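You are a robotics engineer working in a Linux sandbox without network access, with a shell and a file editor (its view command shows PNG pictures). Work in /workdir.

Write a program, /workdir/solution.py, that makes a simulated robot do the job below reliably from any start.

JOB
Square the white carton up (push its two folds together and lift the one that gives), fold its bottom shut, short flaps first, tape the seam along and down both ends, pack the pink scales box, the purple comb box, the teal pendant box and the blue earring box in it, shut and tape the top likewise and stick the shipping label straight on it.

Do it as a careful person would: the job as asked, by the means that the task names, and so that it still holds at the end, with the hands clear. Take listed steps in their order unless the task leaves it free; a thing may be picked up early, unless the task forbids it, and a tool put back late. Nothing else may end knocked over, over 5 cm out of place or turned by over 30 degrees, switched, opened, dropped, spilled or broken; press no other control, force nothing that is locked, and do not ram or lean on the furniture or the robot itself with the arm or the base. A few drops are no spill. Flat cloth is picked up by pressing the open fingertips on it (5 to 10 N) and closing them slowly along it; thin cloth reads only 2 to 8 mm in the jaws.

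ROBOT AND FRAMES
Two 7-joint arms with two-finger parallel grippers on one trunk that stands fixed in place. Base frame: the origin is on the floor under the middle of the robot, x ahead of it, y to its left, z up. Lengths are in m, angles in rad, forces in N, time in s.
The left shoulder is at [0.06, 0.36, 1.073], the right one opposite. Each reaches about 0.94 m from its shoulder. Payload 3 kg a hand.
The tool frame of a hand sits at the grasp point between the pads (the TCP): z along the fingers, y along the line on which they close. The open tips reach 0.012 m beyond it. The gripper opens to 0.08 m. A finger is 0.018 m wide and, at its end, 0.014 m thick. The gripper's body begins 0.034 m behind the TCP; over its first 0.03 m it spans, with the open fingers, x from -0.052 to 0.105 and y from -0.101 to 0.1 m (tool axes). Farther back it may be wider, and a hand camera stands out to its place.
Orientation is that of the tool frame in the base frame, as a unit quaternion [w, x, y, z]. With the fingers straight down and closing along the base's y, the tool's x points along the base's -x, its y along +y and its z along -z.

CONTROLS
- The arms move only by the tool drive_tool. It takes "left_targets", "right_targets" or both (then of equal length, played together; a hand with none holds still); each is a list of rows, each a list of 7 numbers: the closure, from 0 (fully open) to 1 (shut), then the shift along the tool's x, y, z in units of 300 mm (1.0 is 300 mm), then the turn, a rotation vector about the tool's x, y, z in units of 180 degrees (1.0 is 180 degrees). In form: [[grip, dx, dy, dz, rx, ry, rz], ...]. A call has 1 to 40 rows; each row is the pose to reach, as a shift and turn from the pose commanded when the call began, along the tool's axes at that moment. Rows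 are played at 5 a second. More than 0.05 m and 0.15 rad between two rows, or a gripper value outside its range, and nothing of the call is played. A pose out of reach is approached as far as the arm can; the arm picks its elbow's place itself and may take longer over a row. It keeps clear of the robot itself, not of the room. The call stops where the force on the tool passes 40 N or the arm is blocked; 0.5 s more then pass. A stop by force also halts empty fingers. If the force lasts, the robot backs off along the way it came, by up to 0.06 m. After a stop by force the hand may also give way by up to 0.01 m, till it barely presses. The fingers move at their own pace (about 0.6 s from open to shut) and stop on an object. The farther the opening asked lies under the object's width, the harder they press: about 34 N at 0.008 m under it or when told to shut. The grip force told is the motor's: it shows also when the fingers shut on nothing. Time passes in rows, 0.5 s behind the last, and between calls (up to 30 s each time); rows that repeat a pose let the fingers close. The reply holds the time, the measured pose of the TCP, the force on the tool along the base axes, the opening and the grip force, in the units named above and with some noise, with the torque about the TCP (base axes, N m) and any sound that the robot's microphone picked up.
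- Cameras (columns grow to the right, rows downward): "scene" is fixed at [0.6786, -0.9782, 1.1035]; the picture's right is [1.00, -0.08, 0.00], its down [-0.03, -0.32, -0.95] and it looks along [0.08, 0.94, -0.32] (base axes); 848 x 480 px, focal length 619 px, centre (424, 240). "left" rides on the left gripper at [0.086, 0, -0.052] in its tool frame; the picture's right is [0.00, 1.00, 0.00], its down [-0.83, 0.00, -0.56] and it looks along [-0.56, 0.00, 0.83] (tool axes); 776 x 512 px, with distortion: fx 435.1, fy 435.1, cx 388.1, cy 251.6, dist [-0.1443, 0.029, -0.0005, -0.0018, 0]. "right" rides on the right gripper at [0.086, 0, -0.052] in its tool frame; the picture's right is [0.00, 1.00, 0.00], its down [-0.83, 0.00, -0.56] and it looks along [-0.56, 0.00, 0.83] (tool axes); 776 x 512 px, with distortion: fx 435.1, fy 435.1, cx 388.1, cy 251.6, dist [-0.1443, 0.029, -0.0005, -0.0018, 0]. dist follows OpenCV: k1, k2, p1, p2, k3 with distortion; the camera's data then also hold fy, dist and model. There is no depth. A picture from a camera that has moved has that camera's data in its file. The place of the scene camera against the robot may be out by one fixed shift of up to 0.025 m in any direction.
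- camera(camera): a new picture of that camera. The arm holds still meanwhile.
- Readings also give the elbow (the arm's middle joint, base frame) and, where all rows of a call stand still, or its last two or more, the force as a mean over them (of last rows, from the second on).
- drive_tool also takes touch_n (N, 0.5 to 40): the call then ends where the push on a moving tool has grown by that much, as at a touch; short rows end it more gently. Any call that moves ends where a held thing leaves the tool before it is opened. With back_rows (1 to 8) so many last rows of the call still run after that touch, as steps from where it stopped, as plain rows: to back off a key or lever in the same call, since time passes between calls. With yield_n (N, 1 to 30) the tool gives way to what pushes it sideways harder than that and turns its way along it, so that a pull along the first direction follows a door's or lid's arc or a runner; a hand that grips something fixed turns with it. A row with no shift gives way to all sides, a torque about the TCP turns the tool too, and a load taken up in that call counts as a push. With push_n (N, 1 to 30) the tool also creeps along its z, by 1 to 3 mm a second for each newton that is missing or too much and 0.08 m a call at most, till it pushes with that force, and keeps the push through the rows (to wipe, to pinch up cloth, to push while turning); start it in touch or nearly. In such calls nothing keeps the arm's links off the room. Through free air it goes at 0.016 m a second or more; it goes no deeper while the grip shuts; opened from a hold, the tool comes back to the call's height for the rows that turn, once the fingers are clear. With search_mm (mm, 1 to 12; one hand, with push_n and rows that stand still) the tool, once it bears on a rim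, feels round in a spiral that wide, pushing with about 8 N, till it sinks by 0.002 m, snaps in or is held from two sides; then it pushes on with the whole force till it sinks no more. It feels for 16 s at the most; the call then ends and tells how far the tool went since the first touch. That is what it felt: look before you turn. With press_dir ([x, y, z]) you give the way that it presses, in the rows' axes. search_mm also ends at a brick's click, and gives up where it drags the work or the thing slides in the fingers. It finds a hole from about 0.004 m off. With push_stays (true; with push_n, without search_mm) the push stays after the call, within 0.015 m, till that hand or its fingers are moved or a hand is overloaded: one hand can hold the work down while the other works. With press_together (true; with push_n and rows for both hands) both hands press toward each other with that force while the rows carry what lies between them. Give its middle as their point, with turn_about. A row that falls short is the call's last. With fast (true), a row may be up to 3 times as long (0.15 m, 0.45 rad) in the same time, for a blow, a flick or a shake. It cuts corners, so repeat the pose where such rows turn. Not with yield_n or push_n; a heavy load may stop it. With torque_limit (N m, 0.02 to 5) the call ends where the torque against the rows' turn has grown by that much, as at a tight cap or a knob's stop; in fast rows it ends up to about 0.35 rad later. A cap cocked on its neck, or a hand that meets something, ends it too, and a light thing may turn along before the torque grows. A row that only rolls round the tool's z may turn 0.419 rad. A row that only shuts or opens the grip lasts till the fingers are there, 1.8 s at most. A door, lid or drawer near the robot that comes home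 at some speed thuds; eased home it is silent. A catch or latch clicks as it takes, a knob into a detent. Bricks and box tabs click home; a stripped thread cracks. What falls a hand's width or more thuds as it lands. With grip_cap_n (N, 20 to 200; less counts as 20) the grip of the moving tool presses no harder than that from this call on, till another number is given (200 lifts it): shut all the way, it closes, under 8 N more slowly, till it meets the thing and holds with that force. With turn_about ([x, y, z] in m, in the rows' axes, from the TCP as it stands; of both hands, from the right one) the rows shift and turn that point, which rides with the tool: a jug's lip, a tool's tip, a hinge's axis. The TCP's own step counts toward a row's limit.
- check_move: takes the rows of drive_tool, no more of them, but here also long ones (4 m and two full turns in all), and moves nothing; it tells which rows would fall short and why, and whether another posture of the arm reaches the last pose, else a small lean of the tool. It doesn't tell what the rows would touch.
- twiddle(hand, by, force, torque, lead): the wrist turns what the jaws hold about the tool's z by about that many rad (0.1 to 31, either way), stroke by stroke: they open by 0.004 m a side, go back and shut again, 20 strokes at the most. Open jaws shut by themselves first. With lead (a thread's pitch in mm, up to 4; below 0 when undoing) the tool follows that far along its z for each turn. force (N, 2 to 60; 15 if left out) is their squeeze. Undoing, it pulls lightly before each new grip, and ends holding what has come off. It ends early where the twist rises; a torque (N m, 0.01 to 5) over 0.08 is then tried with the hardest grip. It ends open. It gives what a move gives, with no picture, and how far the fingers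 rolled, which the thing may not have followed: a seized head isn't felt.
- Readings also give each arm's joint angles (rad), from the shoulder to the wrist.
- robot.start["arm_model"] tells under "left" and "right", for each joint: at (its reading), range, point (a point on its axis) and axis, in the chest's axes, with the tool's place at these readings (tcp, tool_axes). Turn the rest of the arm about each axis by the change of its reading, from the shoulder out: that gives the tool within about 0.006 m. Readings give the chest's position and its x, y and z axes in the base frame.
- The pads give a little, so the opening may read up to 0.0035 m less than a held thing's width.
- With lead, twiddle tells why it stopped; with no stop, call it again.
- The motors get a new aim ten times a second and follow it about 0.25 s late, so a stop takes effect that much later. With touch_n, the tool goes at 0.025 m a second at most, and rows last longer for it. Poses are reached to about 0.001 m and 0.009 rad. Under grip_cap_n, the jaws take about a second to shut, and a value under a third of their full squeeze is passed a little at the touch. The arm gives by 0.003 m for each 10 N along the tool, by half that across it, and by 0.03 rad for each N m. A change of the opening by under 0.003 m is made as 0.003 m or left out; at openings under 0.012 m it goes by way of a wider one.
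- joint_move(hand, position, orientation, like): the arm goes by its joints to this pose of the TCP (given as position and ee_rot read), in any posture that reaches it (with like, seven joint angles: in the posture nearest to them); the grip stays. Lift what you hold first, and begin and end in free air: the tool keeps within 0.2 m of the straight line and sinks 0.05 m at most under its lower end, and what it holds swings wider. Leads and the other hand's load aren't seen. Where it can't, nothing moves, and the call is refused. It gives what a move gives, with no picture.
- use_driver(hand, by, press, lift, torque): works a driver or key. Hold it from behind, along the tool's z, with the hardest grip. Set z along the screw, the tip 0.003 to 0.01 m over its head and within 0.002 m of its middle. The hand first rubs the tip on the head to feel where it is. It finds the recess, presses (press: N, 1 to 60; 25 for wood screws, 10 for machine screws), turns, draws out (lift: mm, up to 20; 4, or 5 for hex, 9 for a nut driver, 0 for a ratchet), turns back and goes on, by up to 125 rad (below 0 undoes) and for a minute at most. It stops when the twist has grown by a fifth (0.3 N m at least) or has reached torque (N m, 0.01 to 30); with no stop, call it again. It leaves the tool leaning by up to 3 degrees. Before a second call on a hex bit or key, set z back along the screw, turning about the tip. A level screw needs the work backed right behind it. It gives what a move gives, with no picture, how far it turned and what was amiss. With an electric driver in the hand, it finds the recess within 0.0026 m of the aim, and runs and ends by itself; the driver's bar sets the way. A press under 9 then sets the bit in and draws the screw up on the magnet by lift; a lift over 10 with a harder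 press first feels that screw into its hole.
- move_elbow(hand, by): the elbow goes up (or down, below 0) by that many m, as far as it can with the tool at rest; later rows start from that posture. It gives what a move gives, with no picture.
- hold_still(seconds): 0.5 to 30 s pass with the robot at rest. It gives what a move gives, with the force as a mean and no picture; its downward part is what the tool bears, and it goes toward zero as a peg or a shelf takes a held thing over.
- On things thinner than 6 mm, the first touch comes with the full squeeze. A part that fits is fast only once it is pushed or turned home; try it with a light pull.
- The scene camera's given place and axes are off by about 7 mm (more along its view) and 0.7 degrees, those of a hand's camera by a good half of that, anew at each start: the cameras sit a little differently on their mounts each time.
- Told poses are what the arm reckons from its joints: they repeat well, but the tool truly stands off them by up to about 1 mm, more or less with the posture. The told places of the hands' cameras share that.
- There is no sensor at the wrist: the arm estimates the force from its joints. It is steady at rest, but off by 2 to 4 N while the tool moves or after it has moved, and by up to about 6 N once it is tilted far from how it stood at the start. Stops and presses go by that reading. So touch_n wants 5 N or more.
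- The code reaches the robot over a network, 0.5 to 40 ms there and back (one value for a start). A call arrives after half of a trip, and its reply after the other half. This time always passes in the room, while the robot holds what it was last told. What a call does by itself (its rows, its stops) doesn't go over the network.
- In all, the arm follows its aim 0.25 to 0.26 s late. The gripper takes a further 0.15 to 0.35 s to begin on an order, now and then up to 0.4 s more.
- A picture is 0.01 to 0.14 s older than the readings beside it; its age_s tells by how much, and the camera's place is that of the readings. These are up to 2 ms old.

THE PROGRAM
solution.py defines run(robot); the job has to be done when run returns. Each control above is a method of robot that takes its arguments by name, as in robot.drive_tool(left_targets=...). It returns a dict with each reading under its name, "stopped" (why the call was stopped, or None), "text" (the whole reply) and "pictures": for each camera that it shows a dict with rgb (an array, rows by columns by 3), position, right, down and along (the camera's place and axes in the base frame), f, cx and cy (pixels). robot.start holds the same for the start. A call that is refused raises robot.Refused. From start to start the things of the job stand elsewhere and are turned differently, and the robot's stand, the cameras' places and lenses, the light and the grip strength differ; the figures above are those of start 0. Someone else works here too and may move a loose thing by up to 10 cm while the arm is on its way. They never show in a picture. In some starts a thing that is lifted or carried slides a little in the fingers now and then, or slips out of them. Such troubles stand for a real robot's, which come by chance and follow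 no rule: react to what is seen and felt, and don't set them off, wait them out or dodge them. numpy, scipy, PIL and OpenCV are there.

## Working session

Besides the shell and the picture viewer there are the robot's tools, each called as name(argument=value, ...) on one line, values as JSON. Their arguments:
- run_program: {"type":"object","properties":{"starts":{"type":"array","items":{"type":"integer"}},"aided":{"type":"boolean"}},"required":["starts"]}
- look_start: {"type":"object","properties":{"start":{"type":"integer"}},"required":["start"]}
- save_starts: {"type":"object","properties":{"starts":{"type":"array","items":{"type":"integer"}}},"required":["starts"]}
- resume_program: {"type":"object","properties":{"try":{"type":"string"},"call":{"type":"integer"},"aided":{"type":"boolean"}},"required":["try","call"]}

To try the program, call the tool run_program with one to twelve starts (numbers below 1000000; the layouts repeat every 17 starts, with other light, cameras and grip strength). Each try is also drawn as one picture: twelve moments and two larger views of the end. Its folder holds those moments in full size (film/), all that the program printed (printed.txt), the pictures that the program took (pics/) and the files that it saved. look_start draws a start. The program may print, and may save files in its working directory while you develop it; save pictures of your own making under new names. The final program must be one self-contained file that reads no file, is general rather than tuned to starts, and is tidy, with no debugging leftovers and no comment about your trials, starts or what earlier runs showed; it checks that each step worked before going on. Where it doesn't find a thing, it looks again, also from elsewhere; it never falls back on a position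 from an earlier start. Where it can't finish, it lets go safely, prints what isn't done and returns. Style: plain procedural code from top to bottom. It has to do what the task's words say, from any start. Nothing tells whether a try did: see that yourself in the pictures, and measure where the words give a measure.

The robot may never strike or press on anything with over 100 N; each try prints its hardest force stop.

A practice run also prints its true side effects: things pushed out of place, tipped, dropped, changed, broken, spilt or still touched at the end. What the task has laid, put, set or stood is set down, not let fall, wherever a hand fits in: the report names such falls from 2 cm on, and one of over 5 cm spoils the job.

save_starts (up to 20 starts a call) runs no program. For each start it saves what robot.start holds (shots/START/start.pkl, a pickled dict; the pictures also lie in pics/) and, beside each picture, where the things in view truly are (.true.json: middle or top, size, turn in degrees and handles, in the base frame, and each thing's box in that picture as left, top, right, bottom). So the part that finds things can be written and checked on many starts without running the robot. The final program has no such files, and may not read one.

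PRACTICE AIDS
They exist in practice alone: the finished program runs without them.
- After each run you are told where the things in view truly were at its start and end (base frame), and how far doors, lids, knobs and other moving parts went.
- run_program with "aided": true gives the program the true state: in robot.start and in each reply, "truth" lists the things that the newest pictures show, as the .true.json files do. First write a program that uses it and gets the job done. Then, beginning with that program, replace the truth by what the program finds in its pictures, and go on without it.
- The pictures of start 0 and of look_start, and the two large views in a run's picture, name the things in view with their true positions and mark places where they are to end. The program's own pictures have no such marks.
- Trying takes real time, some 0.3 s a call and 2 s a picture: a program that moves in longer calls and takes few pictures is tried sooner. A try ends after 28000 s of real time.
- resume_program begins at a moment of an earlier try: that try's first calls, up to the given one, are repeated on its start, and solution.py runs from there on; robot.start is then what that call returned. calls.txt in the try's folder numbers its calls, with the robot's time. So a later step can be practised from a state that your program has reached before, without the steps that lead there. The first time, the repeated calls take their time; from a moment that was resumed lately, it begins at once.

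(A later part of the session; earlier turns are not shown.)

```bash
cd /workdir/dev; for f in s5.py s6.py s7.py s8.py exp_label.py mk.sh show.sh vt.py t.py; do echo "#### $f"; cat $f; done
```

```text
#### s5.py
def yawed(p, yaw, lean=0):
    return pose(p, rot(Z, yaw) @ DOWN @ rot(Y, lean))
def swing(a, b, ya, yb, la=0, lb=0, n=8):
    return [yawed(np.asarray(a) + s * (np.asarray(b) - a), ya + s * (yb - ya), la + s * (lb - la)) for s in np.linspace(0, 1, n + 1)[1:]]
def pack(K, name, c, side, yc, floor, at_yaw):
    """side=+1: TCP on the carton's +y side; yc: where the box's middle is to be."""
    move(left=swing(S["cmd"]["left"][:3, 3], [c[0], c[1], 0.98], at_yaw, 0)); at_yaw = 0
    last = None
    for z in (0.86, 0.81, 0.81):
        t = truth("look", "left")[name]; log(t)
        c = np.array(t["centre"]); L, W, Hh = t["size"]
        yaw = (t["yaw"] + 90 + 20) % 180 - 90 - 20
        off = side * (side * 0.028 - yc)            # TCP is this far from the middle, away from the camera
        p = c + rot(Z, yaw) @ [off, 0, 0]; p[2] = 0.74 + Hh - 0.006
        move(left=swing(S["cmd"]["left"][:3, 3], [p[0], p[1], z], at_yaw, yaw, n=4)); at_yaw = yaw
    grip(left=min(0.08, W + 0.016))
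    move(left=yawed(p, yaw), step=0.005, hold=2, touch_n=6); st("at", ["left"])
    grip(left=0, grip_cap_n=20); st("grip", ["left"])
    move(left=yawed([p[0], p[1], 0.98], yaw), hold=3); st("up", ["left"])
    q = (K @ [0, side * 0.028, 0, 1])[:3]; q[2] = 0.98
    move(left=swing([p[0], p[1], 0.98], q, yaw, side * 90), hold=2); st("over", ["left"]); log(S["r"]["left_joint angles"]); truth("over")
    q[2] = floor + Hh - 0.006
    move(left=yawed(q + [0, 0, 0.008], side * 90), step=0.015, hold=2); st("in", ["left"]); log(S["r"]["left_joint angles"]); truth("in"); truth("in", "left")
    move(left=yawed(q + [0, 0, 0.001], side * 90), step=0.003, hold=2); st("down", ["left"])
    grip(left=W + 0.012)
    q[2] = 0.98; move(left=yawed(q, side * 90), step=0.02); T = truth("out", "left")
    log(T.get(name))
    return side * 90
#### s6.py
def fold(K):
    grip(left=0.08, right=0.08)
    move(left=K @ pose([-0.18, 0.15, 0.15], rot(X, -30) @ rot(Z, 90) @ DOWN), right=K @ pose([0.12, -0.16, 0.15], rot(X, 30) @ rot(Z, -90) @ DOWN)); st("via")
    shorts(K, [(-.015, .115, 25)]); st("over"); shorts(K, [(-.015, .072, 22)], step=0.01, hold=2); st("out"); truth("out")
    shorts(K, [(.005, .072, 20), (.02, .069, 18), (.032, .062, 16), (.042, .045, 14), (.042, .02, 12)], step=0.005, hold=2); st("half"); truth("half")
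    for p in [(.042, .003, 10), (.042, -.02, 9), (.042, -.036, 8), (.033, -.037, 6), (.027, -.037, 6)]:
        shorts(K, [p], step=0.003, hold=2, touch_n=20); st(str(p)); truth("z")
        if S["r"]["stopped"]: break
    shorts(K, [(0.042, -0.025, 6), (0.042, 0.10, 10)], step=0.006, hold=3); st("up"); truth("up")
    move(left=K @ pose([-0.15, 0.14, 0.13], rot(X, -40) @ rot(Z, 90) @ DOWN), right=K @ pose([0.10, -0.14, 0.13], rot(X, 40) @ rot(Z, -90) @ DOWN))
    grip(left=0.05, right=0.05)
    longs(K, [(0, 0.065, 65, 0.03), (0, 0.065, 65, 0.008)], hold=3); st("0")
    longs(K, [(p, 0.065 - p * 0.0001, 65, 0) for p in np.linspace(0, 45, 12)], hold=3, touch_n=20); st("45"); truth("45")
    if S["r"]["stopped"]: return
    longs(K, [(p, 0.065 - p * 0.0001, 65 - (p - 45) * 0.1, 0) for p in np.linspace(45, 90, 12)], hold=3, touch_n=20); st("90"); truth("90")
    longs(K, [(p, 0.065 - p * 0.0001, 62, 0.003) for p in np.linspace(90, 30, 12)], hold=3); st("back"); truth("back")
#### s7.py
def tape(K, G):
    move(left=shift([0, 0.04, 0.08]) @ S["cmd"]["left"], right=shift([0, -0.1, 0.08]) @ S["cmd"]["right"])
    move(right=shift([0, 0, 0.25]) @ G @ H)
    grip(left=0.05)
    move(left=press(K, -0.07, 0.09, 25))
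    move(left=press(K, -0.07, 0.004, 25), step=0.006, hold=3); st("press"); truth("press")
    move(left=press(K, -0.07, -0.003, 25), step=0.002, hold=3); st("press"); truth("press")
    grip(right=0.05)
    move(right=shift([0, 0, 0.12]) @ G @ H)
    move(right=G @ H, step=0.015, hold=3); st("at", ["right"])
    grip(right=0); st("grip", ["right"])
    move(right=shift([0, 0, 0.15]) @ G @ H, step=0.02, hold=3); st("up", ["right"])
    move(right=pose([0.66, -0.40, 0.98], rot(Z, -80)) @ H, turn=0.06, step=0.01); st("turned", ["right"])
    move(right=gun(K, 0.16, 0.02, 0, -0.15), turn=0.08); move(right=gun(K, 0.16, -0.05, 0), hold=3); st("ready"); truth("ready")
    move(right=gun(K, 0.14, -0.05, 0), step=0.005)
    move(right=gun(K, 0.128, -0.05, 0), step=0.002, hold=3); st("touch"); truth("touch"); log(roller(K))
    x = 0.128
    move(right=gun(K, x, -0.003, 0), step=0.004, hold=3); st("up"); truth("up")
    c = x - 0.011
    move(right=[gun(K, c + 0.011 * np.cos(a), -0.002 + 0.011 * np.sin(a), np.degrees(a) / 6) for a in np.radians([20, 40, 60, 75, 90])], hold=3); st("edge"); truth("edge")
    move(right=gun(K, 0.07, 0.008, 15), step=0.004, hold=3); st("top"); truth("top")
    move(left=[press(K, -0.07, 0.02, 25), shift([0, 0.16, 0.03]) @ press(K, -0.07, 0.02, 25)], step=0.02); st("off"); truth("off")
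    grip(left=0.08)
    move(left=side(K, 0, 0.12, 0.06, 35))
    move(left=side(K, 0, 0.062, 0.01, 35)); move(left=side(K, 0, 0.062, -0.008, 35), step=0.002, hold=3); st("side"); truth("side", "left")
    move(right=gun(K, 0.0, 0.008, 35), step=0.006, hold=3); st("top"); truth("top")
    c = -0.1235
    move(right=gun(K, c + 0.003, 0.008, 45), step=0.005, hold=3); st("top")
    move(right=[gun(K, c + x, z, 48) for x, z in ((-0.003, 0.007), (-0.008, 0.003), (-0.012, -0.003), (-0.013, -0.008))], hold=3, step=0.002); st("edge", ["right"])
    move(right=gun(K, c - 0.007, -0.008, 50), hold=3, step=0.002); st("in", ["right"])
    move(right=gun(K, c - 0.007, -0.06, 50), step=0.004, hold=3); st("down"); truth("down")
    for a in (45, 40, 35, 30):
        move(right=gun(K, c - 0.009, -0.06, a), step=0.008, hold=3); st("cut %d" % a)
        if "snap" in S["r"]["text"]: break
    truth("cut")
    move(right=[gun(K, c - 0.05, -0.06, 40), gun(K, c - 0.05, 0.05, 20), gun(K, c - 0.05, 0.05, 20, -0.2)], step=0.01, hold=3); st("away"); truth("away")
    put_gun(G)
    move(left=shift([0, 0, 0.1]) @ S["cmd"]["left"]); truth("end")
#### s8.py
def pinch(p, yaw, pitch):
    """Fingertips meeting at p, the hand pointing along yaw and pitch degrees down, jaws one above the other."""
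    R = rot(Z, yaw) @ rot(Y, pitch - 90) @ rot(Z, -90) @ DOWN
    return pose(np.asarray(p) - R @ [0, 0, 0.012], R)
def thumb(p, b):
    """Right fingertips' lower edge at p, leaning b degrees to the right, camera above."""
    R = rot(X, b) @ rot(Z, -90) @ DOWN
    return pose(np.asarray(p) - R @ [-0.009, 0, 0.012], R)
#### exp_label.py
import numpy as np, cv2, pickle
from scipy.spatial.transform import Rotation as Rot

HANDS = ("left", "right")
S = {}

def unit(v):
    v = np.asarray(v, float); return v / np.linalg.norm(v)
def pose(p, R):
    T = np.eye(4); T[:3, :3] = R; T[:3, 3] = p; return T
def rot(axis, deg):
    return Rot.from_rotvec(unit(axis) * np.radians(deg)).as_matrix()
def frame(z, x):
    z = unit(z); x = np.asarray(x, float); x = unit(x - z * (x @ z))
    return np.column_stack([x, np.cross(z, x), z])
DOWN = frame([0, 0, -1], [-1, 0, 0])
def measured(h):
    w, x, y, z = S["r"][h + "_ee_rot"]
    return pose(S["r"][h + "_position"], Rot.from_quat([x, y, z, w]).as_matrix())
def begin(robot):
    S["robot"] = robot; S["r"] = robot.start
    S["cmd"] = {h: measured(h) for h in HANDS}
    S["grip"] = {h: 1.0 if robot.start[h + "_grip_force"] > 10 else min(1, max(0, 1 - robot.start[h + "_grip_width"] / 0.08)) for h in HANDS}
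    restore()
def shift(v):
    return pose(v, np.eye(3))
def between(A, B, s):
    w = Rot.from_matrix(A[:3, :3].T @ B[:3, :3]).as_rotvec()
    return pose(A[:3, 3] + s * (B[:3, 3] - A[:3, 3]), A[:3, :3] @ Rot.from_rotvec(s * w).as_matrix())
def gap(A, B):
    return np.linalg.norm(A[:3, 3] - B[:3, 3]), Rot.from_matrix(A[:3, :3].T @ B[:3, :3]).magnitude()
def row(base, T, g):
    D = np.linalg.inv(base) @ T
    return [float(g), *(D[:3, 3] / 0.3).tolist(), *(Rot.from_matrix(D[:3, :3]).as_rotvec() / np.pi).tolist()]
def play(paths, grips=None, **kw):
    hs = list(paths); n = len(paths[hs[0]])
    for a in range(0, n, 40):
        args = {}
        for h in hs:
            gs = grips[h] if grips and h in grips else [S["grip"][h]] * n
            args[h + "_targets"] = [row(S["cmd"][h], T, g) for T, g in zip(paths[h][a:a + 40], gs[a:a + 40])]
        r = S["robot"].drive_tool(**args, **kw); S["r"] = r
        if "out of reach" in r["text"] and not r["stopped"]:
            r["stopped"] = "out of reach"
        for h in hs:
            S["grip"][h] = args[h + "_targets"][-1][0]
            S["cmd"][h] = measured(h) if r["stopped"] else paths[h][a:a + 40][-1]
        trace()
        if r["stopped"]:
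            return r
    return r
def move(left=None, right=None, step=0.04, turn=0.13, hold=0, **kw):
    goals = {h: (g if isinstance(g, list) else [g]) for h, g in zip(HANDS, (left, right)) if g is not None}
    n = max(len(g) for g in goals.values())
    goals = {h: g + [g[-1]] * (n - len(g)) for h, g in goals.items()}
    at = {h: S["cmd"][h] for h in goals}; paths = {h: [] for h in goals}
    for k in range(n):
        m = 1
        for h in goals:
            d, a = gap(at[h], goals[h][k]); m = max(m, int(np.ceil(max(d / step, a / turn) - 1e-6)))
        for h in goals:
            paths[h] += [between(at[h], goals[h][k], (i + 1) / m) for i in range(m)]; at[h] = goals[h][k]
    for h in goals: paths[h] += [paths[h][-1]] * hold
    return play(paths, **kw)
def grip(left=None, right=None, rows=1, **kw):
    g = {h: [1 - w / 0.08] * rows for h, w in zip(HANDS, (left, right)) if w is not None}
    return play({h: [S["cmd"][h]] * rows for h in g}, g, **kw)
def snap(cam, name=None):
    r = S["robot"].camera(camera=cam); p = r["pictures"][cam]
    if name: pickle.dump((p, r.get("truth")), open(name + ".pkl", "wb"))
    return p
CAM_P = np.array([0.086, 0, -0.052]); CAM_A = unit([-0.56, 0, 0.83])
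def aim(eye, target, xhint):
    """Tool pose whose camera sits at eye and looks at target; xhint: rough direction of the picture's up."""
    eye = np.asarray(eye, float)
    Rc = frame(np.asarray(target) - eye, xhint); Rt = frame(CAM_A, [1, 0, 0])
    R = Rc @ Rt.T
    return pose(eye - R @ CAM_P, R)
LOG = open("log.txt", "w")
def log(*a):
    print(*a, file=LOG, flush=True)
def short(T):
    c = T.get("white carton", {})
    g = T.get("teal tape gun")
    return "%s yaw %s tilt %s %s %s" % (c.get("centre"), c.get("yaw"), c.get("tilt"), " ".join("%s=%s" % ("".join(w[0].upper() if w == "back" else w[0] for w in k.split()[2:4]), t["now"]) for k, t in sorted(T.items()) if "now" in t and abs(t["now"]) > 0.4 and k.split()[2:4] not in (["back", "wall"], ["right", "wall"])), "gun %s %s %s" % (g["centre"], g["yaw"], g["tilt"]) if g else "")
def truth(tag="", cam="scene"):
    r = S["robot"].camera(camera=cam); T = {t["name"]: t for t in r.get("truth", [])}
    S["npic"] = S.get("npic", 0) + 1
    p = r["pictures"][cam]; nm = "v%03d_%s_%s" % (S["npic"], cam, tag.replace(" ", "_"))
    cv2.imwrite(nm + ".png", p["rgb"][..., ::-1])
    import json
    json.dump({**{k: (np.asarray(v).tolist()) for k, v in p.items() if k != "rgb"}, "truth": r.get("truth"), "hands": {h: measured(h).tolist() for h in HANDS}}, open(nm + ".json", "w"))
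    log("  #%d %s" % (S["npic"], tag), short(T))
    return T
def st(tag="", hands=HANDS):
    r = S["r"]
    log(tag, "t%.0f" % r["t"], *["| %s %s F %s w %.4f" % (h[0], r[h + "_position"], r[h + "_contact_force"], r[h + "_grip_width"]) for h in hands], *[l[:150] for l in r["text"].split("\n") if not l.startswith(("left_", "right_", "chest", "t:", "left joints", "right joints", "truth"))])
X, Y, Z = np.eye(3)
TRACE = open("trace.pkl", "wb")
def trace():
    pickle.dump({k: v for k, v in S.items() if k not in ("robot", "r")} | {"t": S["r"]["t"], "at": [S["r"][h + "_position"] for h in HANDS]}, TRACE); TRACE.flush()
    if S["r"]["stopped"] and "as much as was asked" not in S["r"]["text"]:
        log("   STOP", [l[:170] for l in S["r"]["text"].split("\n") if "stopped" in l or "reach" in l])
def restore():
    import glob
    t = S["r"]["t"]; best = None
    if t <= 0: return
    for f in sorted(glob.glob("/workdir/runs/*/trace.pkl")):
        with open(f, "rb") as fh:
            while True:
                try: e = pickle.load(fh)
                except Exception: break
                d = np.abs(np.array(e["at"]) - [S["r"][h + "_position"] for h in HANDS]).max()
                if -0.16 < t - e["t"] < 35 and d < 0.002 and (best is None or e["t"] > best["t"]): best = e
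    log("restored", t, best and best["t"])
    if best: S.update({k: v for k, v in best.items() if k != "npic"})
def square(C, hold=3):
    def tip(y, z, side, tilt, depth=0.008):
        R = rot(X, -side * tilt) @ rot(Z, side * 90) @ DOWN
        return C @ pose(np.array([0, y, z]) - R @ [0.009, 0, 0.012 - depth], R)
    grip(left=0.05, right=0.05)
    move(left=[tip(0.135, 0.12, 1, 8), tip(0.135, 0.03, 1, 8)], right=[tip(-0.305, 0.12, -1, 8), tip(-0.305, 0.03, -1, 8)])
    move(left=tip(0.135, 0.010, 1, 8), right=tip(-0.305, 0.010, -1, 8), step=0.006, hold=2)
    for d in np.arange(0.009, 0.025, 0.002):
        move(left=tip(0.135 - d, 0.010, 1, 8), right=tip(-0.305 + d, 0.010, -1, 8), hold=2)
        if S["r"]["left_contact_force"][1] - S["r"]["right_contact_force"][1] > 14: break
    st("d %.3f" % d)
    yl, yr = 0.135 - d, -0.305 + d
    yb = yl - 0.24; w = yb - yr
    def hands(b, g, tl, tr, sl, sr, dl, dr, dv, out):
        u = np.array([np.cos(np.radians(b)), np.sin(np.radians(b))]); v = np.array([-np.cos(np.radians(g)), np.sin(np.radians(g))]); V = np.array([yb + dv, 0.009])
        sr += w - 0.17
        return tip(*(V + sl * u + [out, 0]), 1, tl, dl / 1000), tip(*(V + min(sr, w) * v + max(0, sr - w) * u - [out, 0]), -1, tr, dr / 1000)
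    S["k"] = np.array((0,0,8,8,.24,.17,8,8,0,0))
    def go(*k, n=12, **kw):
        P = [hands(*(S["k"] + (np.array(k) - S["k"]) * (i + 1) / n)) for i in range(n)]; S["k"] = np.array(k)
        move(left=[p[0] for p in P], right=[p[1] for p in P], hold=2, **kw); st("b %d g %d" % k[:2])
    go(0,10,8,8,.24,.17,8,8,0,0,n=8); go(0,30,15,8,.24,.17,8,8,0,0.002); go(15,40,25,8,.24,.17,8,8,.015,0.003); go(26,54,38,15,.24,.17,8,8,.05,0.002)
    go(34,66,52,25,.24,.17,8,8,.09,.003); go(45,72,65,40,.235,.17,4,4,.13,.004); truth("117")
    go(57,75,75,58,.225,.165,0,0,.13,.004); truth("132")
    l, r = S["cmd"]["left"], S["cmd"]["right"]; d = 0.012 * unit(l[:3, 3] - r[:3, 3])
    move(left=shift(-d) @ l, right=shift(d) @ r, step=0.0015, touch_n=6); st("limit"); truth("limit")
    S["robot"].hold_still(seconds=hold)
    go(68,45,78,58,.225,.165,0,0,.13,.004); go(70,20,78,52,.225,.165,0,0,.13,.004); truth("90")
    def roll(b, tl, tr, half=0.0):
        u = np.array([np.cos(np.radians(b)), np.sin(np.radians(b))]); n = np.array([-u[1], u[0]]); V = np.array([yb + 0.13, 0.009])
        l = V + 0.225 * u + [0.004, 0]
        return tip(*l, 1, tl, 0), tip(*(l + (0.1775 + half) * n), -1, tr, 0)
    r = S["cmd"]["right"]
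    move(right=shift(-0.03 * C[:3, 1]) @ r, step=0.005); truth("lean")
< truncated lines 246-264 >
...0.74 + 0.135], rot(Y, 90))
    move(**both(K3, half), step=0.003, hold=2); st("down"); truth("down")
    move(**both(K3, 0.12), step=0.005, hold=5); truth("free")
    S["K"] = pose([x, K[1, 3], 0.9265], np.eye(3))
    move(left=shift([0, 0.03, 0.1]) @ S["cmd"]["left"], right=shift([0, -0.03, 0.1]) @ S["cmd"]["right"])
def short_pose(K, end, inward, z, tilt):
    """end=+1 far (right hand), -1 near (left hand); the inner fingertip's outer edge is `inward` inside the crease, z above it."""
    R = rot(X, 20 * end) @ rot(Y, -tilt) @ rot(Z, -90 * end) @ DOWN
    edge = np.array([0, 0.054 * np.sign(R[0, 1]) * -end, 0.012])
    return K @ pose(np.array([end * (0.1218 - inward), 0, z]) - R @ edge, R)
def shorts(K, pts, **kw):
    move(left=[short_pose(K, -1, a, z, 0) for a, z, t in pts], right=[short_pose(K, 1, a, z, t) for a, z, t in pts], **kw)
def long_pose(K, side, phi, r, tilt, dx, off=0.0):
    a = np.radians(phi); n = 0.0018 + 0.009 + off
    R = rot(X, -side * tilt) @ rot(Z, side * 90) @ DOWN
    p = np.array([dx, side * (0.0868 - r * np.sin(a) + n * np.cos(a)), 0.001 + r * np.cos(a) + n * np.sin(a)])
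    return K @ pose(p - R @ [0, 0, 0.005], R)
def longs(K, pts, **kw):
    move(left=[long_pose(K, 1, p, r, t, -0.025, o) for p, r, t, o in pts], right=[long_pose(K, -1, p, r, t, 0.025, o) for p, r, t, o in pts], **kw)
H = pose([-0.050, -0.0165, 0], rot(Y, -7) @ DOWN)
ROLLER = pose([0.1425, -0.0515, 0], np.eye(3))
def gun(K, x, z, a, y=0.0):
    R = np.column_stack([-Z, X, np.cross(Z, -X)]) @ rot(Z, a)
    return K @ pose([x, y, z], R) @ np.linalg.inv(ROLLER) @ H
def roller(K):
    return (np.linalg.inv(K) @ measured("right") @ np.linalg.inv(H) @ ROLLER)[:3, 3].round(4)
def press(K, x, z, b):
    R = rot(Y, -b) @ DOWN
    return K @ pose(np.array([x, 0, z]) - R @ [0.009 * np.sign(b), 0, 0.012], R)
def take_gun(G):
    grip(right=0.05)
    move(right=shift([0, 0, 0.12]) @ G @ H)
    move(right=G @ H, step=0.015, hold=3); st("at", ["right"])
    grip(right=0); st("grip", ["right"])
    move(right=shift([0, 0, 0.15]) @ G @ H, step=0.02, hold=3); st("up", ["right"])
    move(right=pose([0.66, -0.40, 0.98], rot(Z, -80)) @ H); st("turned", ["right"])
def side(K, x, y, z, b):
    R = rot(X, -b) @ rot(Z, -90) @ DOWN
    return K @ pose(np.array([x, y, z]) - R @ [0.009, 0, 0.012], R)
def flank(K, half, dx, dz, tilt):
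    out = {}
    for h, s in zip(HANDS, (1, -1)):
        R = rot(Z, s * tilt) @ frame(-s * Y, -X)
        out[h] = K @ pose(np.array([dx, s * half, dz]) - R @ [0.009 * (tilt > 0), 0, 0.012], R)
    return out
def quarter(K, end, dx, dz, tilt, opening, half=0.086):
    g = lambda K, half: flank(K, half, dx, dz, tilt)
    grip(left=opening, right=opening)
    move(**g(shift([0, 0, 0.06]) @ K, 0.125)); move(**g(K, 0.125)); truth("ready")
    move(**g(K, 0.096), step=0.008); move(**g(shift([0, 0, 0.004]) @ K, half), step=0.002, hold=2); st("squeezed"); truth("held")
    tumble(K, end, g, half)
def tumble(K, end, g, half):
    K3 = pose(end, rot(Y, 90)); P = []
    for s in np.linspace(0, 1, 25)[1:]:
        T = between(K, K3, s); a = s * np.pi / 2
        T[2, 3] = 0.744 + (K[2, 3] - 0.74) * np.cos(a) + (end[2] - 0.74) * np.sin(a); P.append(g(T, half))
    move(left=[p["left"] for p in P], right=[p["right"] for p in P], step=0.015, hold=2); st("turned"); truth("turned")
    move(**g(shift([0, 0, 0.002]) @ K3, half), step=0.003, hold=2); st("down"); truth("down")
    move(**g(shift([0, 0, 0.002]) @ K3, 0.11), step=0.005, hold=3); truth("free")
    move(**g(shift([0, 0, 0.05]) @ K3, 0.15))
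def put_gun(G):
    move(right=pose([0.66, -0.40, 0.98], rot(Z, -80)) @ H, step=0.03, turn=0.08)
    move(right=shift([0, 0, 0.10]) @ G @ H, step=0.02, turn=0.06)
    move(right=shift([0, 0, 0.015]) @ G @ H, step=0.015, hold=3); st("above", ["right"])
    move(right=shift([0, 0, -0.004]) @ G @ H, step=0.002, touch_n=5); st("down", ["right"])
    grip(right=0.05); move(right=shift([0, 0, 0.15]) @ G @ H); truth("gun")
def yawed(p, yaw, lean=0):
    return pose(p, rot(Z, yaw) @ DOWN @ rot(Y, lean))
def swing(a, b, ya, yb, la=0, lb=0, n=8):
    return [yawed(np.asarray(a) + s * (np.asarray(b) - a), ya + s * (yb - ya), la + s * (lb - la)) for s in np.linspace(0, 1, n + 1)[1:]]
def pack(K, name, c, side, yc, floor, at_yaw):
    """side=+1: TCP on the carton's +y side; yc: where the box's middle is to be."""
    move(left=swing(S["cmd"]["left"][:3, 3], [c[0], c[1], 0.98], at_yaw, 0)); at_yaw = 0
    last = None
    for z in (0.86, 0.81, 0.81):
        t = truth("look", "left")[name]; log(t)
        c = np.array(t["centre"]); L, W, Hh = t["size"]
        yaw = (t["yaw"] + 90 + 20) % 180 - 90 - 20
        off = side * (side * 0.028 - yc)            # TCP is this far from the middle, away from the camera
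        p = c + rot(Z, yaw) @ [off, 0, 0]; p[2] = 0.74 + Hh - 0.006
        move(left=swing(S["cmd"]["left"][:3, 3], [p[0], p[1], z], at_yaw, yaw, n=4)); at_yaw = yaw
    grip(left=min(0.08, W + 0.016))
    move(left=yawed(p, yaw), step=0.005, hold=2, touch_n=6); st("at", ["left"])
    grip(left=0, grip_cap_n=20); st("grip", ["left"])
    move(left=yawed([p[0], p[1], 0.98], yaw), hold=3); st("up", ["left"])
    q = (K @ [0, side * 0.028, 0, 1])[:3]; q[2] = 0.98
    move(left=swing([p[0], p[1], 0.98], q, yaw, side * 90), hold=2); st("over", ["left"]); log(S["r"]["left_joint angles"]); truth("over")
    q[2] = floor + Hh - 0.006
    move(left=yawed(q + [0, 0, 0.008], side * 90), step=0.015, hold=2); st("in", ["left"]); log(S["r"]["left_joint angles"]); truth("in"); truth("in", "left")
    move(left=yawed(q + [0, 0, 0.001], side * 90), step=0.003, hold=2); st("down", ["left"])
    grip(left=W + 0.012)
    q[2] = 0.98; move(left=yawed(q, side * 90), step=0.02); T = truth("out", "left")
    log(T.get(name))
    return side * 90
def fold(K):
    grip(left=0.08, right=0.08)
    move(left=K @ pose([-0.18, 0.15, 0.15], rot(X, -30) @ rot(Z, 90) @ DOWN), right=K @ pose([0.12, -0.16, 0.15], rot(X, 30) @ rot(Z, -90) @ DOWN)); st("via")
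    shorts(K, [(-.015, .115, 25)]); st("over"); shorts(K, [(-.015, .072, 22)], step=0.01, hold=2); st("out"); truth("out")
    shorts(K, [(.005, .072, 20), (.02, .069, 18), (.032, .062, 16), (.042, .045, 14), (.042, .02, 12)], step=0.005, hold=2); st("half"); truth("half")
    for p in [(.042, .003, 10), (.042, -.02, 9), (.042, -.036, 8), (.033, -.037, 6), (.027, -.037, 6)]:
        shorts(K, [p], step=0.003, hold=2, touch_n=20); st(str(p)); truth("z")
        if S["r"]["stopped"]: break
    shorts(K, [(0.042, -0.025, 6), (0.042, 0.10, 10)], step=0.006, hold=3); st("up"); truth("up")
    move(left=K @ pose([-0.15, 0.14, 0.13], rot(X, -40) @ rot(Z, 90) @ DOWN), right=K @ pose([0.10, -0.14, 0.13], rot(X, 40) @ rot(Z, -90) @ DOWN))
    grip(left=0.05, right=0.05)
    longs(K, [(0, 0.065, 65, 0.03), (0, 0.065, 65, 0.008)], hold=3); st("0")
    longs(K, [(p, 0.065 - p * 0.0001, 65, 0) for p in np.linspace(0, 45, 12)], hold=3, touch_n=20); st("45"); truth("45")
    if S["r"]["stopped"]: return
    longs(K, [(p, 0.065 - p * 0.0001, 65 - (p - 45) * 0.1, 0) for p in np.linspace(45, 90, 12)], hold=3, touch_n=20); st("90"); truth("90")
    longs(K, [(p, 0.065 - p * 0.0001, 62, 0.003) for p in np.linspace(90, 30, 12)], hold=3); st("back"); truth("back")
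def tape(K, G):
    move(left=shift([0, 0.04, 0.08]) @ S["cmd"]["left"], right=shift([0, -0.1, 0.08]) @ S["cmd"]["right"])
    move(right=shift([0, 0, 0.25]) @ G @ H)
    grip(left=0.05)
    move(left=press(K, -0.07, 0.09, 25))
    move(left=press(K, -0.07, 0.004, 25), step=0.006, hold=3); st("press"); truth("press")
    move(left=press(K, -0.07, -0.003, 25), step=0.002, hold=3); st("press"); truth("press")
    grip(right=0.05)
    move(right=shift([0, 0, 0.12]) @ G @ H)
    move(right=G @ H, step=0.015, hold=3); st("at", ["right"])
    grip(right=0); st("grip", ["right"])
    move(right=shift([0, 0, 0.15]) @ G @ H, step=0.02, hold=3); st("up", ["right"])
    move(right=pose([0.66, -0.40, 0.98], rot(Z, -80)) @ H, turn=0.06, step=0.01); st("turned", ["right"])
    move(right=gun(K, 0.16, 0.02, 0, -0.15), turn=0.08); move(right=gun(K, 0.16, -0.05, 0), hold=3); st("ready"); truth("ready")
    move(right=gun(K, 0.14, -0.05, 0), step=0.005)
    move(right=gun(K, 0.128, -0.05, 0), step=0.002, hold=3); st("touch"); truth("touch"); log(roller(K))
    x = 0.128
    move(right=gun(K, x, -0.003, 0), step=0.004, hold=3); st("up"); truth("up")
    c = x - 0.011
    move(right=[gun(K, c + 0.011 * np.cos(a), -0.002 + 0.011 * np.sin(a), np.degrees(a) / 6) for a in np.radians([20, 40, 60, 75, 90])], hold=3); st("edge"); truth("edge")
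    move(right=gun(K, 0.07, 0.008, 15), step=0.004, hold=3); st("top"); truth("top")
    move(left=[press(K, -0.07, 0.02, 25), shift([0, 0.16, 0.03]) @ press(K, -0.07, 0.02, 25)], step=0.02); st("off"); truth("off")
    grip(left=0.08)
    move(left=side(K, 0, 0.12, 0.06, 35))
    move(left=side(K, 0, 0.062, 0.01, 35)); move(left=side(K, 0, 0.062, -0.008, 35), step=0.002, hold=3); st("side"); truth("side", "left")
    move(right=gun(K, 0.0, 0.008, 35), step=0.006, hold=3); st("top"); truth("top")
    c = -0.1235
    move(right=gun(K, c + 0.003, 0.008, 45), step=0.005, hold=3); st("top")
    move(right=[gun(K, c + x, z, 48) for x, z in ((-0.003, 0.007), (-0.008, 0.003), (-0.012, -0.003), (-0.013, -0.008))], hold=3, step=0.002); st("edge", ["right"])
    move(right=gun(K, c - 0.007, -0.008, 50), hold=3, step=0.002); st("in", ["right"])
    move(right=gun(K, c - 0.007, -0.06, 50), step=0.004, hold=3); st("down"); truth("down")
    for a in (45, 40, 35, 30):
        move(right=gun(K, c - 0.009, -0.06, a), step=0.008, hold=3); st("cut %d" % a)
        if "snap" in S["r"]["text"]: break
    truth("cut")
    move(right=[gun(K, c - 0.05, -0.06, 40), gun(K, c - 0.05, 0.05, 20), gun(K, c - 0.05, 0.05, 20, -0.2)], step=0.01, hold=3); st("away"); truth("away")
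    put_gun(G)
    move(left=shift([0, 0, 0.1]) @ S["cmd"]["left"]); truth("end")
def pinch(p, yaw, pitch):
    """Fingertips meeting at p, the hand pointing along yaw and pitch degrees down, jaws one above the other."""
    R = rot(Z, yaw) @ rot(Y, pitch - 90) @ rot(Z, -90) @ DOWN
    return pose(np.asarray(p) - R @ [0, 0, 0.012], R)
def thumb(p, b):
    """Right fingertips' lower edge at p, leaning b degrees to the right, camera above."""
    R = rot(X, b) @ rot(Z, -90) @ DOWN
    return pose(np.asarray(p) - R @ [-0.009, 0, 0.012], R)
def run(robot):
    begin(robot)
    e = np.array([0.773, 0.17, 0.815]); P = 45
    move(right=pose([0.6, -0.45, 1.05], rot(Z, -90) @ DOWN))
    grip(left=0.04, right=0.05)
    move(left=pinch(e + [-0.04, 0, 0.12], 0, P))
    move(left=pinch(e + [-0.015, 0, 0.03], 0, P), hold=2); st("pre", ["left"])
    move(left=pinch(e + [0.016, 0, 0], 0, P), step=0.004, hold=2, touch_n=8); st("at", ["left"])
    grip(left=0.02); move(left=pinch(e + [0.021, 0, 0.017], 0, P), step=0.004, hold=2); T = truth("half", "left"); log(T.get("shipping label"))
    grip(left=0); st("grip", ["left"]); T = truth("grip", "left"); log(T.get("shipping label"))
    move(left=[pinch(e + d, 0, P) for d in ([0.025, 0, 0.035], [0.033, 0, 0.06], [0.033, 0, 0.11])], step=0.008, hold=2); st("peel", ["left"]); T = truth("peel", "left"); log(T.get("shipping label"))
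    o = np.array([0.725, -0.19, 0.7535])
    move(left=pinch(o + [0.012, 0, 0.11], 0, 55), step=0.02, hold=3); st("over", ["left"]); T = truth("over", "left"); log(T.get("shipping label"))
    move(left=[pinch(o + [dx, 0, dz], 0, 55) for dx, dz in ((0.012, 0.087), (0.005, 0.075), (-0.006, 0.06), (-0.018, 0.045), (-0.027, 0.03), (-0.031, 0.02))], step=0.005, hold=2); st("lay", ["left"]); T = truth("lay", "left"); log(T.get("shipping label"))
    move(right=thumb(o + [0.07, -0.15, 0.1], 55)); move(right=thumb(o + [0.07, -0.005, 0.02], 55), step=0.02, hold=2); st("thumb"); truth("thumb", "left"); truth("thumb", "right")
    move(right=thumb(o + [0.07, -0.005, -0.005], 55), step=0.003, hold=2); st("thumb")
    grip(left=0.012); T = truth("open", "left"); log(T.get("shipping label"))
    for dx, dz in ((-0.04, 0.018), (-0.046, 0.018), (-0.052, 0.018), (-0.058, 0.018), (-0.07, 0.02), (-0.09, 0.06)):
        move(left=pinch(o + [dx, 0, dz], 0, 55), step=0.003, hold=2); st("out"); T = truth("out", "left"); log(T.get("shipping label"))
    move(right=thumb(o + [0.07, -0.005, 0.05], 55), step=0.01, hold=2); T = truth("off", "right"); log(T.get("shipping label"))
#### mk.sh
#!/bin/bash
cd /workdir; cat "$@" > solution.py; python3 -m py_compile solution.py
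#### show.sh
#!/bin/bash
# show.sh cols scale glob : log of last run + montage
cd /workdir; d=$(dev/last.sh); echo $d; cut -c1-${W:-200} $d/log.txt | tail -n ${N:-60}; grep -a -A12 Traceback $d/printed.txt | tail -8
[ -n "$3" ] && python3 dev/mont.py $1 $2 $(for g in ${@:3}; do ls $d/$g*.png; done); true
#### vt.py
import sys,pickle,json,glob,time; sys.path.insert(0,'/workdir/dev')
for f in ('a_geo','c_vis'): exec(open('/workdir/src/%s.py'%f).read())
from col import truthof
np.set_printoptions(suppress=True,precision=4,linewidth=200)
def tool_of(r,h):
    w,x,y,z=r[h+'_ee_rot']; return pose(r[h+'_position'],Rotation.from_quat([x,y,z,w]).as_matrix())
def shot(s,h,mount=np.eye(4)):
    r=pickle.load(open('/workdir/shots/%d/start.pkl'%s,'rb')); p=r['pictures'][h]
    v=make_view(p,tool_of(r,h),r[h+'_grip_width'],mount); v['rgb']=p['rgb']; v['tool']=tool_of(r,h); return v
def draw(v,items,scale=1):
    im=cv2.resize(v['rgb'][...,::-1],None,fx=scale,fy=scale,interpolation=cv2.INTER_CUBIC)
    for model,T in items:
        eye=apply(inv(T),v['eye'][:3,3])
        for c,P,a,b in model:
            rim=(((eye-P)*a).sum(1)>0)!=(((eye-P)*b).sum(1)>0)
            for u,w in zip(*project(v,apply(T,P[rim]))):
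                if np.isfinite(u): cv2.circle(im,(int((u+.5)*scale),int((w+.5)*scale)),1,(0,0,255),-1)
    return im
def mont(ims,cols,path='/workdir/dev/m.jpg'):
    ims=list(ims)+[ims[0]*0]*(-len(ims)%cols); cv2.imwrite(path,np.vstack([np.hstack(ims[i:i+cols]) for i in range(0,len(ims),cols)]))
#### t.py
from vt import *
# mean pad picture, back-projected on the plane x=+.0088 of the tool, and edge model fit
def pads(w,p):
    parts=[]
    for s in (1,-1):
        E=[]
        for y in np.linspace(0.002,0.007,6):
            E.append(([0.0088,s*(w/2+y),p[0]],X,Z)); E.append(([-0.0088,s*(w/2+y*0.85),p[1]],-X,-Z))
        for z in np.linspace(-0.006,0.008,8): E.append(([0.0088,s*(w/2+p[2]),z],X,s*Y))
        for x in np.linspace(-0.007,0.006,8): E.append(([x,s*(w/2+p[3]),p[1]],-Z,s*Y))
        parts.append(('pad',*np.array(E,float).transpose(1,0,2)))
    return parts
ims=[]
for s,h in ((9,'left'),(2,'right'),(20,'left'),(21,'right')):
    v=shot(s,h); ims.append(draw(v,[(pads(0.08,[0.0105,-0.0075,0.0087,0.0075]),v['tool'])],2)[700:,150:1400])
    ims.append(np.uint8(np.nan_to_num(cv2.resize(np.dstack([v['white'],v['pad'],v['black']]),None,fx=2,fy=2))*255)[700:,150:1400])
mont(ims[:6],1)
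```

```bash
cd /workdir; cat dev/lay.py dev/kin.py dev/tools.py dev/mont.py dev/col.py dev/last.sh; ls runs; ls shots/9 shots/9/pics
```

```text
import json,glob,numpy as np
L={}
for s in range(17):
    T={}
    for f in glob.glob('/workdir/shots/%d/pics/*.true.json'%s):
        d=json.load(open(f)); d=d if isinstance(d,list) else d.get('things',d)
        for t in d: T[t['name']]=t
    L[s]=T
if __name__=='__main__':
    for s,T in L.items():
        print(s,*['%s(%.2f,%.2f,%d)'%(k.split()[0][:3] if 'gun' not in k else 'GUN',*T[k]['centre'][:2],T[k]['yaw']) for k in ['white carton','pink scales box','purple comb box','teal pendant box','blue earring box','shipping label','teal tape gun'] if k in T])
import numpy as np, pickle
from scipy.spatial.transform import Rotation as Rot
ST=pickle.load(open('/workdir/shots/0/start.pkl','rb')); AM=ST['arm_model']; CH=np.array([0,0,1.073])
def rod(a,t):
    K=np.array([[0,-a[2],a[1]],[a[2],0,-a[0]],[-a[1],a[0],0]]); return np.eye(3)+np.sin(t)*K+(1-np.cos(t))*K@K
M={h:dict(at=np.array(m['at']),rng=np.array(m['range']),pt=np.array(m['point'])+CH,ax=np.array([np.array(a)/np.linalg.norm(a) for a in m['axis']]),tcp=np.array(m['tcp'])+CH,R=Rot.from_matrix(np.array(m['tool_axes']).T).as_matrix()) for h,m in AM.items()}
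def fk(h,q):
    m=M[h]; R=np.eye(3); t=np.zeros(3); P=[];A=[]
    for i in range(7):
        P.append(R@m['pt'][i]+t); A.append(R@m['ax'][i])
        Ri=rod(m['ax'][i],q[i]-m['at'][i]); t=t+R@(m['pt'][i]-Ri@m['pt'][i]); R=R@Ri
    T=np.eye(4); T[:3,:3]=R@m['R']; T[:3,3]=R@m['tcp']+t
    return T,np.array(P),np.array(A)
def ik(h,T,q,it=60,mid=0.0):
    m=M[h]; q=np.array(q,float); lo,hi=m['rng'].T
    for k in range(it):
        F,P,A=fk(h,q)
        e=np.r_[T[:3,3]-F[:3,3],0.3*Rot.from_matrix(T[:3,:3]@F[:3,:3].T).as_rotvec()]
        if np.linalg.norm(e)<2e-4 and k>2: break
        J=np.vstack([np.cross(A,F[:3,3]-P).T,0.3*A.T])
        n=np.linalg.norm(e); e2=e*min(1,0.08/max(n,1e-9))
        w=np.ones(7)
        for _ in range(3):
            Jw=J*w; Ji=Jw.T@np.linalg.inv(Jw@Jw.T+1e-4*np.eye(6)); dq=w*(Ji@e2)
            bad=((q+dq<lo)|(q+dq>hi))&(w>0)
            if not bad.any(): break
            w[bad]=0
        s=(q-(lo+hi)/2)/((hi-lo)/2); g=-mid*s**5
        dq+=g-np.linalg.pinv(J,1e-3)@(J@g)
        q=np.clip(q+dq,lo,hi)
    return q,np.linalg.norm(e)
def between(A,B,s):
    w=Rot.from_matrix(A[:3,:3].T@B[:3,:3]).as_rotvec(); T=np.eye(4)
    T[:3,3]=A[:3,3]+s*(B[:3,3]-A[:3,3]); T[:3,:3]=A[:3,:3]@Rot.from_rotvec(s*w).as_matrix(); return T
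def follow(h,Ts,q=None,verbose=True):
    q=M[h]['at'] if q is None else q; out=[]
    for T in Ts:
        A=fk(h,q)[0]; worst=0
        n=int(max(np.linalg.norm(A[:3,3]-T[:3,3])/0.05,Rot.from_matrix(A[:3,:3].T@T[:3,:3]).magnitude()/0.2))+1
        for i in range(n):
            q,e=ik(h,between(A,T,(i+1)/n),q,25,0.15); worst=max(worst,e)
        lo,hi=M[h]['rng'].T
        if verbose: print(h,np.round(T[:3,3],3),'err %.3f worst %.3f'%(e,worst),np.round(q,2),'margin %.2f j%d'%(np.minimum(q-lo,hi-q).min(),np.minimum(q-lo,hi-q).argmin()+1))
        out.append((q,e))
    return out
if __name__=='__main__':
    print(fk('left',[0.298, 0.862, 0.077, 1.127, -0.065, 1.159, 0.374])[0])
    print(fk('right',[0.485, 0.585, -0.239, 1.733, -0.358, 0.215, 0.656])[0])
import numpy as np, cv2, json, pickle
from scipy.spatial.transform import Rotation as Rot
def load(path):
    p=json.load(open(path.replace('.png','.json'))); p['rgb']=cv2.imread(path)[...,::-1].copy(); return p
def proj(p,P):
    P=np.asarray(P,float); d=P-np.asarray(p['position'])
    z=d@np.asarray(p['along']); zz=np.where(z>1e-3,z,np.nan)
    x=d@np.asarray(p['right'])/zz; y=d@np.asarray(p['down'])/zz
    if 'dist' in p:
        k1,k2,p1,p2,k3=p['dist']; r2=x*x+y*y; r2=np.where(r2>2.2,np.nan,r2)
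        k=1+k1*r2+k2*r2*r2+k3*r2**3
        x,y=x*k+2*p1*x*y+p2*(r2+2*x*x),y*k+p1*(r2+2*y*y)+2*p2*x*y
    return np.stack([p['cx']+p['f']*x,p['cy']+p.get('fy',p['f'])*y],-1)
def ray(p,uv):
    uv=np.asarray(uv,float).reshape(-1,1,2)
    K=np.array([[p['f'],0,p['cx']],[0,p.get('fy',p['f']),p['cy']],[0,0,1]])
    n=cv2.undistortPointsIter(uv,K,np.array(p.get('dist',[0]*5),float),None,None,(3,30,1e-9)).reshape(-1,2)
    d=n[:,:1]*p['right']+n[:,1:]*p['down']+np.asarray(p['along'])
    return d/np.linalg.norm(d,axis=1,keepdims=True)
def onz(p,uv,z):
    d=ray(p,uv); o=np.asarray(p['position']); return o+d*((z-o[2])/d[:,2])[:,None]
def tri(obs):
    A=np.zeros((3,3));b=np.zeros(3)
    for p,uv in obs:
        d=ray(p,uv)[0];M=np.eye(3)-np.outer(d,d);A+=M;b+=M@np.asarray(p['position'])
    return np.linalg.solve(A,b)
def ortho(p,z,x0,x1,y0,y1,res):
    xs=np.arange(x1,x0,-res); ys=np.arange(y1,y0,-res)
    X,Y=np.meshgrid(xs,ys,indexing='ij')
    uv=proj(p,np.stack([X,Y,np.full_like(X,z)],-1)); uv=np.nan_to_num(uv,nan=-10).astype(np.float32)
    return cv2.remap(p['rgb'],uv[...,0],uv[...,1],cv2.INTER_LINEAR)
def grid(im,x0,x1,y0,y1,res,g=0.1):
    im=im.copy()
    for x in np.arange(np.ceil(x0/g)*g,x1,g):
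        v=int(round((x1-x)/res)); im[min(v,im.shape[0]-1),::3]=(255,0,0); cv2.putText(im,'%.2f'%x,(0,v),0,0.35,(255,255,0))
    for y in np.arange(np.ceil(y0/g)*g,y1,g):
        u=int(round((y1-y)/res)); im[::3,min(u,im.shape[1]-1)]=(255,0,0); cv2.putText(im,'%.2f'%y,(u,10),0,0.35,(255,255,0))
    return im
def save(path,im): cv2.imwrite(path,np.ascontiguousarray(im[...,::-1]))
def pose(p,R):
    T=np.eye(4);T[:3,:3]=R;T[:3,3]=p;return T
def rot(a,d): return Rot.from_rotvec(np.asarray(a,float)/np.linalg.norm(a)*np.radians(d)).as_matrix()
def plane(p,T,z,x0,x1,y0,y1,res,g=0.02):
    """view of plane z of frame T; x to the right, y up"""
    xs=np.arange(x0,x1,res); ys=np.arange(y1,y0,-res); Xg,Yg=np.meshgrid(xs,ys)
    P=np.stack([Xg,Yg,np.full_like(Xg,z)],-1)@T[:3,:3].T+T[:3,3]
    uv=np.nan_to_num(proj(p,P),nan=-10).astype(np.float32)
    im=cv2.remap(p['rgb'],uv[...,0],uv[...,1],cv2.INTER_CUBIC)
    if g:
        for x in np.arange(np.ceil(x0/g)*g,x1,g):
            u=min(int(round((x-x0)/res)),im.shape[1]-1); im[::4,u]=(255,0,0); cv2.putText(im,'%d'%round(x*1000),(u,10),0,0.35,(0,0,255))
        for y in np.arange(np.ceil(y0/g)*g,y1,g):
            v=min(int(round((y1-y)/res)),im.shape[0]-1); im[v,::4]=(255,0,0); cv2.putText(im,'%d'%round(y*1000),(0,v),0,0.35,(0,0,255))
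    return im
import sys,os
from PIL import Image, ImageDraw
def mont(files,out,cols=2,scale=1.0):
    ims=[Image.open(f).convert('RGB') for f in files]
    w=max(i.size[0] for i in ims); h=max(i.size[1] for i in ims)
    w,h=int(w*scale),int(h*scale)
    rows=(len(ims)+cols-1)//cols
    M=Image.new('RGB',(w*cols,h*rows))
    for k,im in enumerate(ims):
        if 'FLIP' in os.environ and 'scene' not in files[k]: im=im.rotate(180)
        im=im.resize((int(im.size[0]*scale),int(im.size[1]*scale)),Image.LANCZOS)
        ImageDraw.Draw(im).text((4,4),files[k].split('/')[-1],fill=(255,0,0))
        M.paste(im,((k%cols)*w,(k//cols)*h))
    M.save(out,quality=90)
if __name__=='__main__':
    mont(sys.argv[3:],'/workdir/dev/m.jpg',int(sys.argv[1]),float(sys.argv[2]))
import sys; sys.path.insert(0,'dev')
from tools import *
import glob
from collections import defaultdict
D=defaultdict(list)
def truthof(s):
    T={}
    for f in glob.glob('shots/%d/pics/*.true.json'%s):
        d=json.load(open(f)); d=d if isinstance(d,list) else d.get('things',d)
        for t in d: T[t['name']]=t
    return T
if __name__=='__main__':
  for s in range(37):
    T=truthof(s)
    if s>=17: print(s, T['white carton']['centre'], T['white carton']['yaw'], [k for k in T if 'gun' in k], T.get('pink scales box',{}).get('centre'), pickle.load(open('shots/%d/start.pkl'%s,'rb'))['chest position'])
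    for cam in ('left','right'):
        p=load('shots/%d/pics/000_%s.png'%(s,cam)); L=np.log(cv2.GaussianBlur(p['rgb'].astype(np.float32),(0,0),1.2)+4)
        F=np.dstack([L[...,0]-L[...,1],L[...,2]-L[...,1],L[...,1]])
        fin=np.median(np.r_[F[470:490,100:130].reshape(-1,3),F[470:490,650:680].reshape(-1,3)],0)
        D['finger'].append(fin)
        def add(n,P):
            uv=proj(p,P); ok=np.isfinite(uv).all(1); uv=uv[ok]; ok=(uv[:,0]>5)&(uv[:,0]<770)&(uv[:,1]>5)&(uv[:,1]<360)
            if ok.mean()>0.7 if len(ok) else False:
                u=uv[ok].round().astype(int); v=np.median(F[u[:,1],u[:,0]],0); D[n].append(v); D[n+' rel'].append(v-fin)
        g=np.array([(a,b,0) for a in np.linspace(-.4,.4,9) for b in np.linspace(-.4,.4,9)])
        for n in ('pink scales box','purple comb box','teal pendant box','blue earring box','shipping label','white carton'):
            if n in T:
                t=T[n]; add(n,(g*t['size'])@rot([0,0,1],t['yaw']).T+[*t['centre'][:2],t['foot_top_z'][1]+(0.008 if 'carton' in n else 0)])
        add('table',g*[.2,.1,0]+[.72,.47,.74]); add('floor',g*[.2,.4,0]+[.55,0,0])
  for n in sorted(D):
    a=np.array(D[n]); print('%-24s n=%2d'%(n,len(a)),' | '.join('%.2f [%.2f %.2f]'%(a[:,i].mean(),a[:,i].min(),a[:,i].max()) for i in range(3)))
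#!/bin/bash
ls -d /workdir/runs/* | sort | tail -1
002_start0
003_start9
004_start0
005_start9
006_start9
007_start9
008_start9
009_start0
010_start0
011_start0
012_start0
013_start0
014_start9
015_start9
016_start9
017_start9
018_start9
019_start9
020_start9
021_start9
022_start9
023_start9
024_start9
025_start9
026_start9
027_start9
028_start9
029_start9
030_start9
031_start9
032_start9
033_start9
034_start9
035_start9
036_start9
037_start9
038_start9
039_start9
040_start9
041_start9
042_start9
043_start9
shots/9:
pics
start.pkl

shots/9/pics:
000_left.json
000_left.png
000_left.true.json
000_right.json
000_right.png
000_right.true.json
000_scene.json
000_scene.png
000_scene.true.json
```

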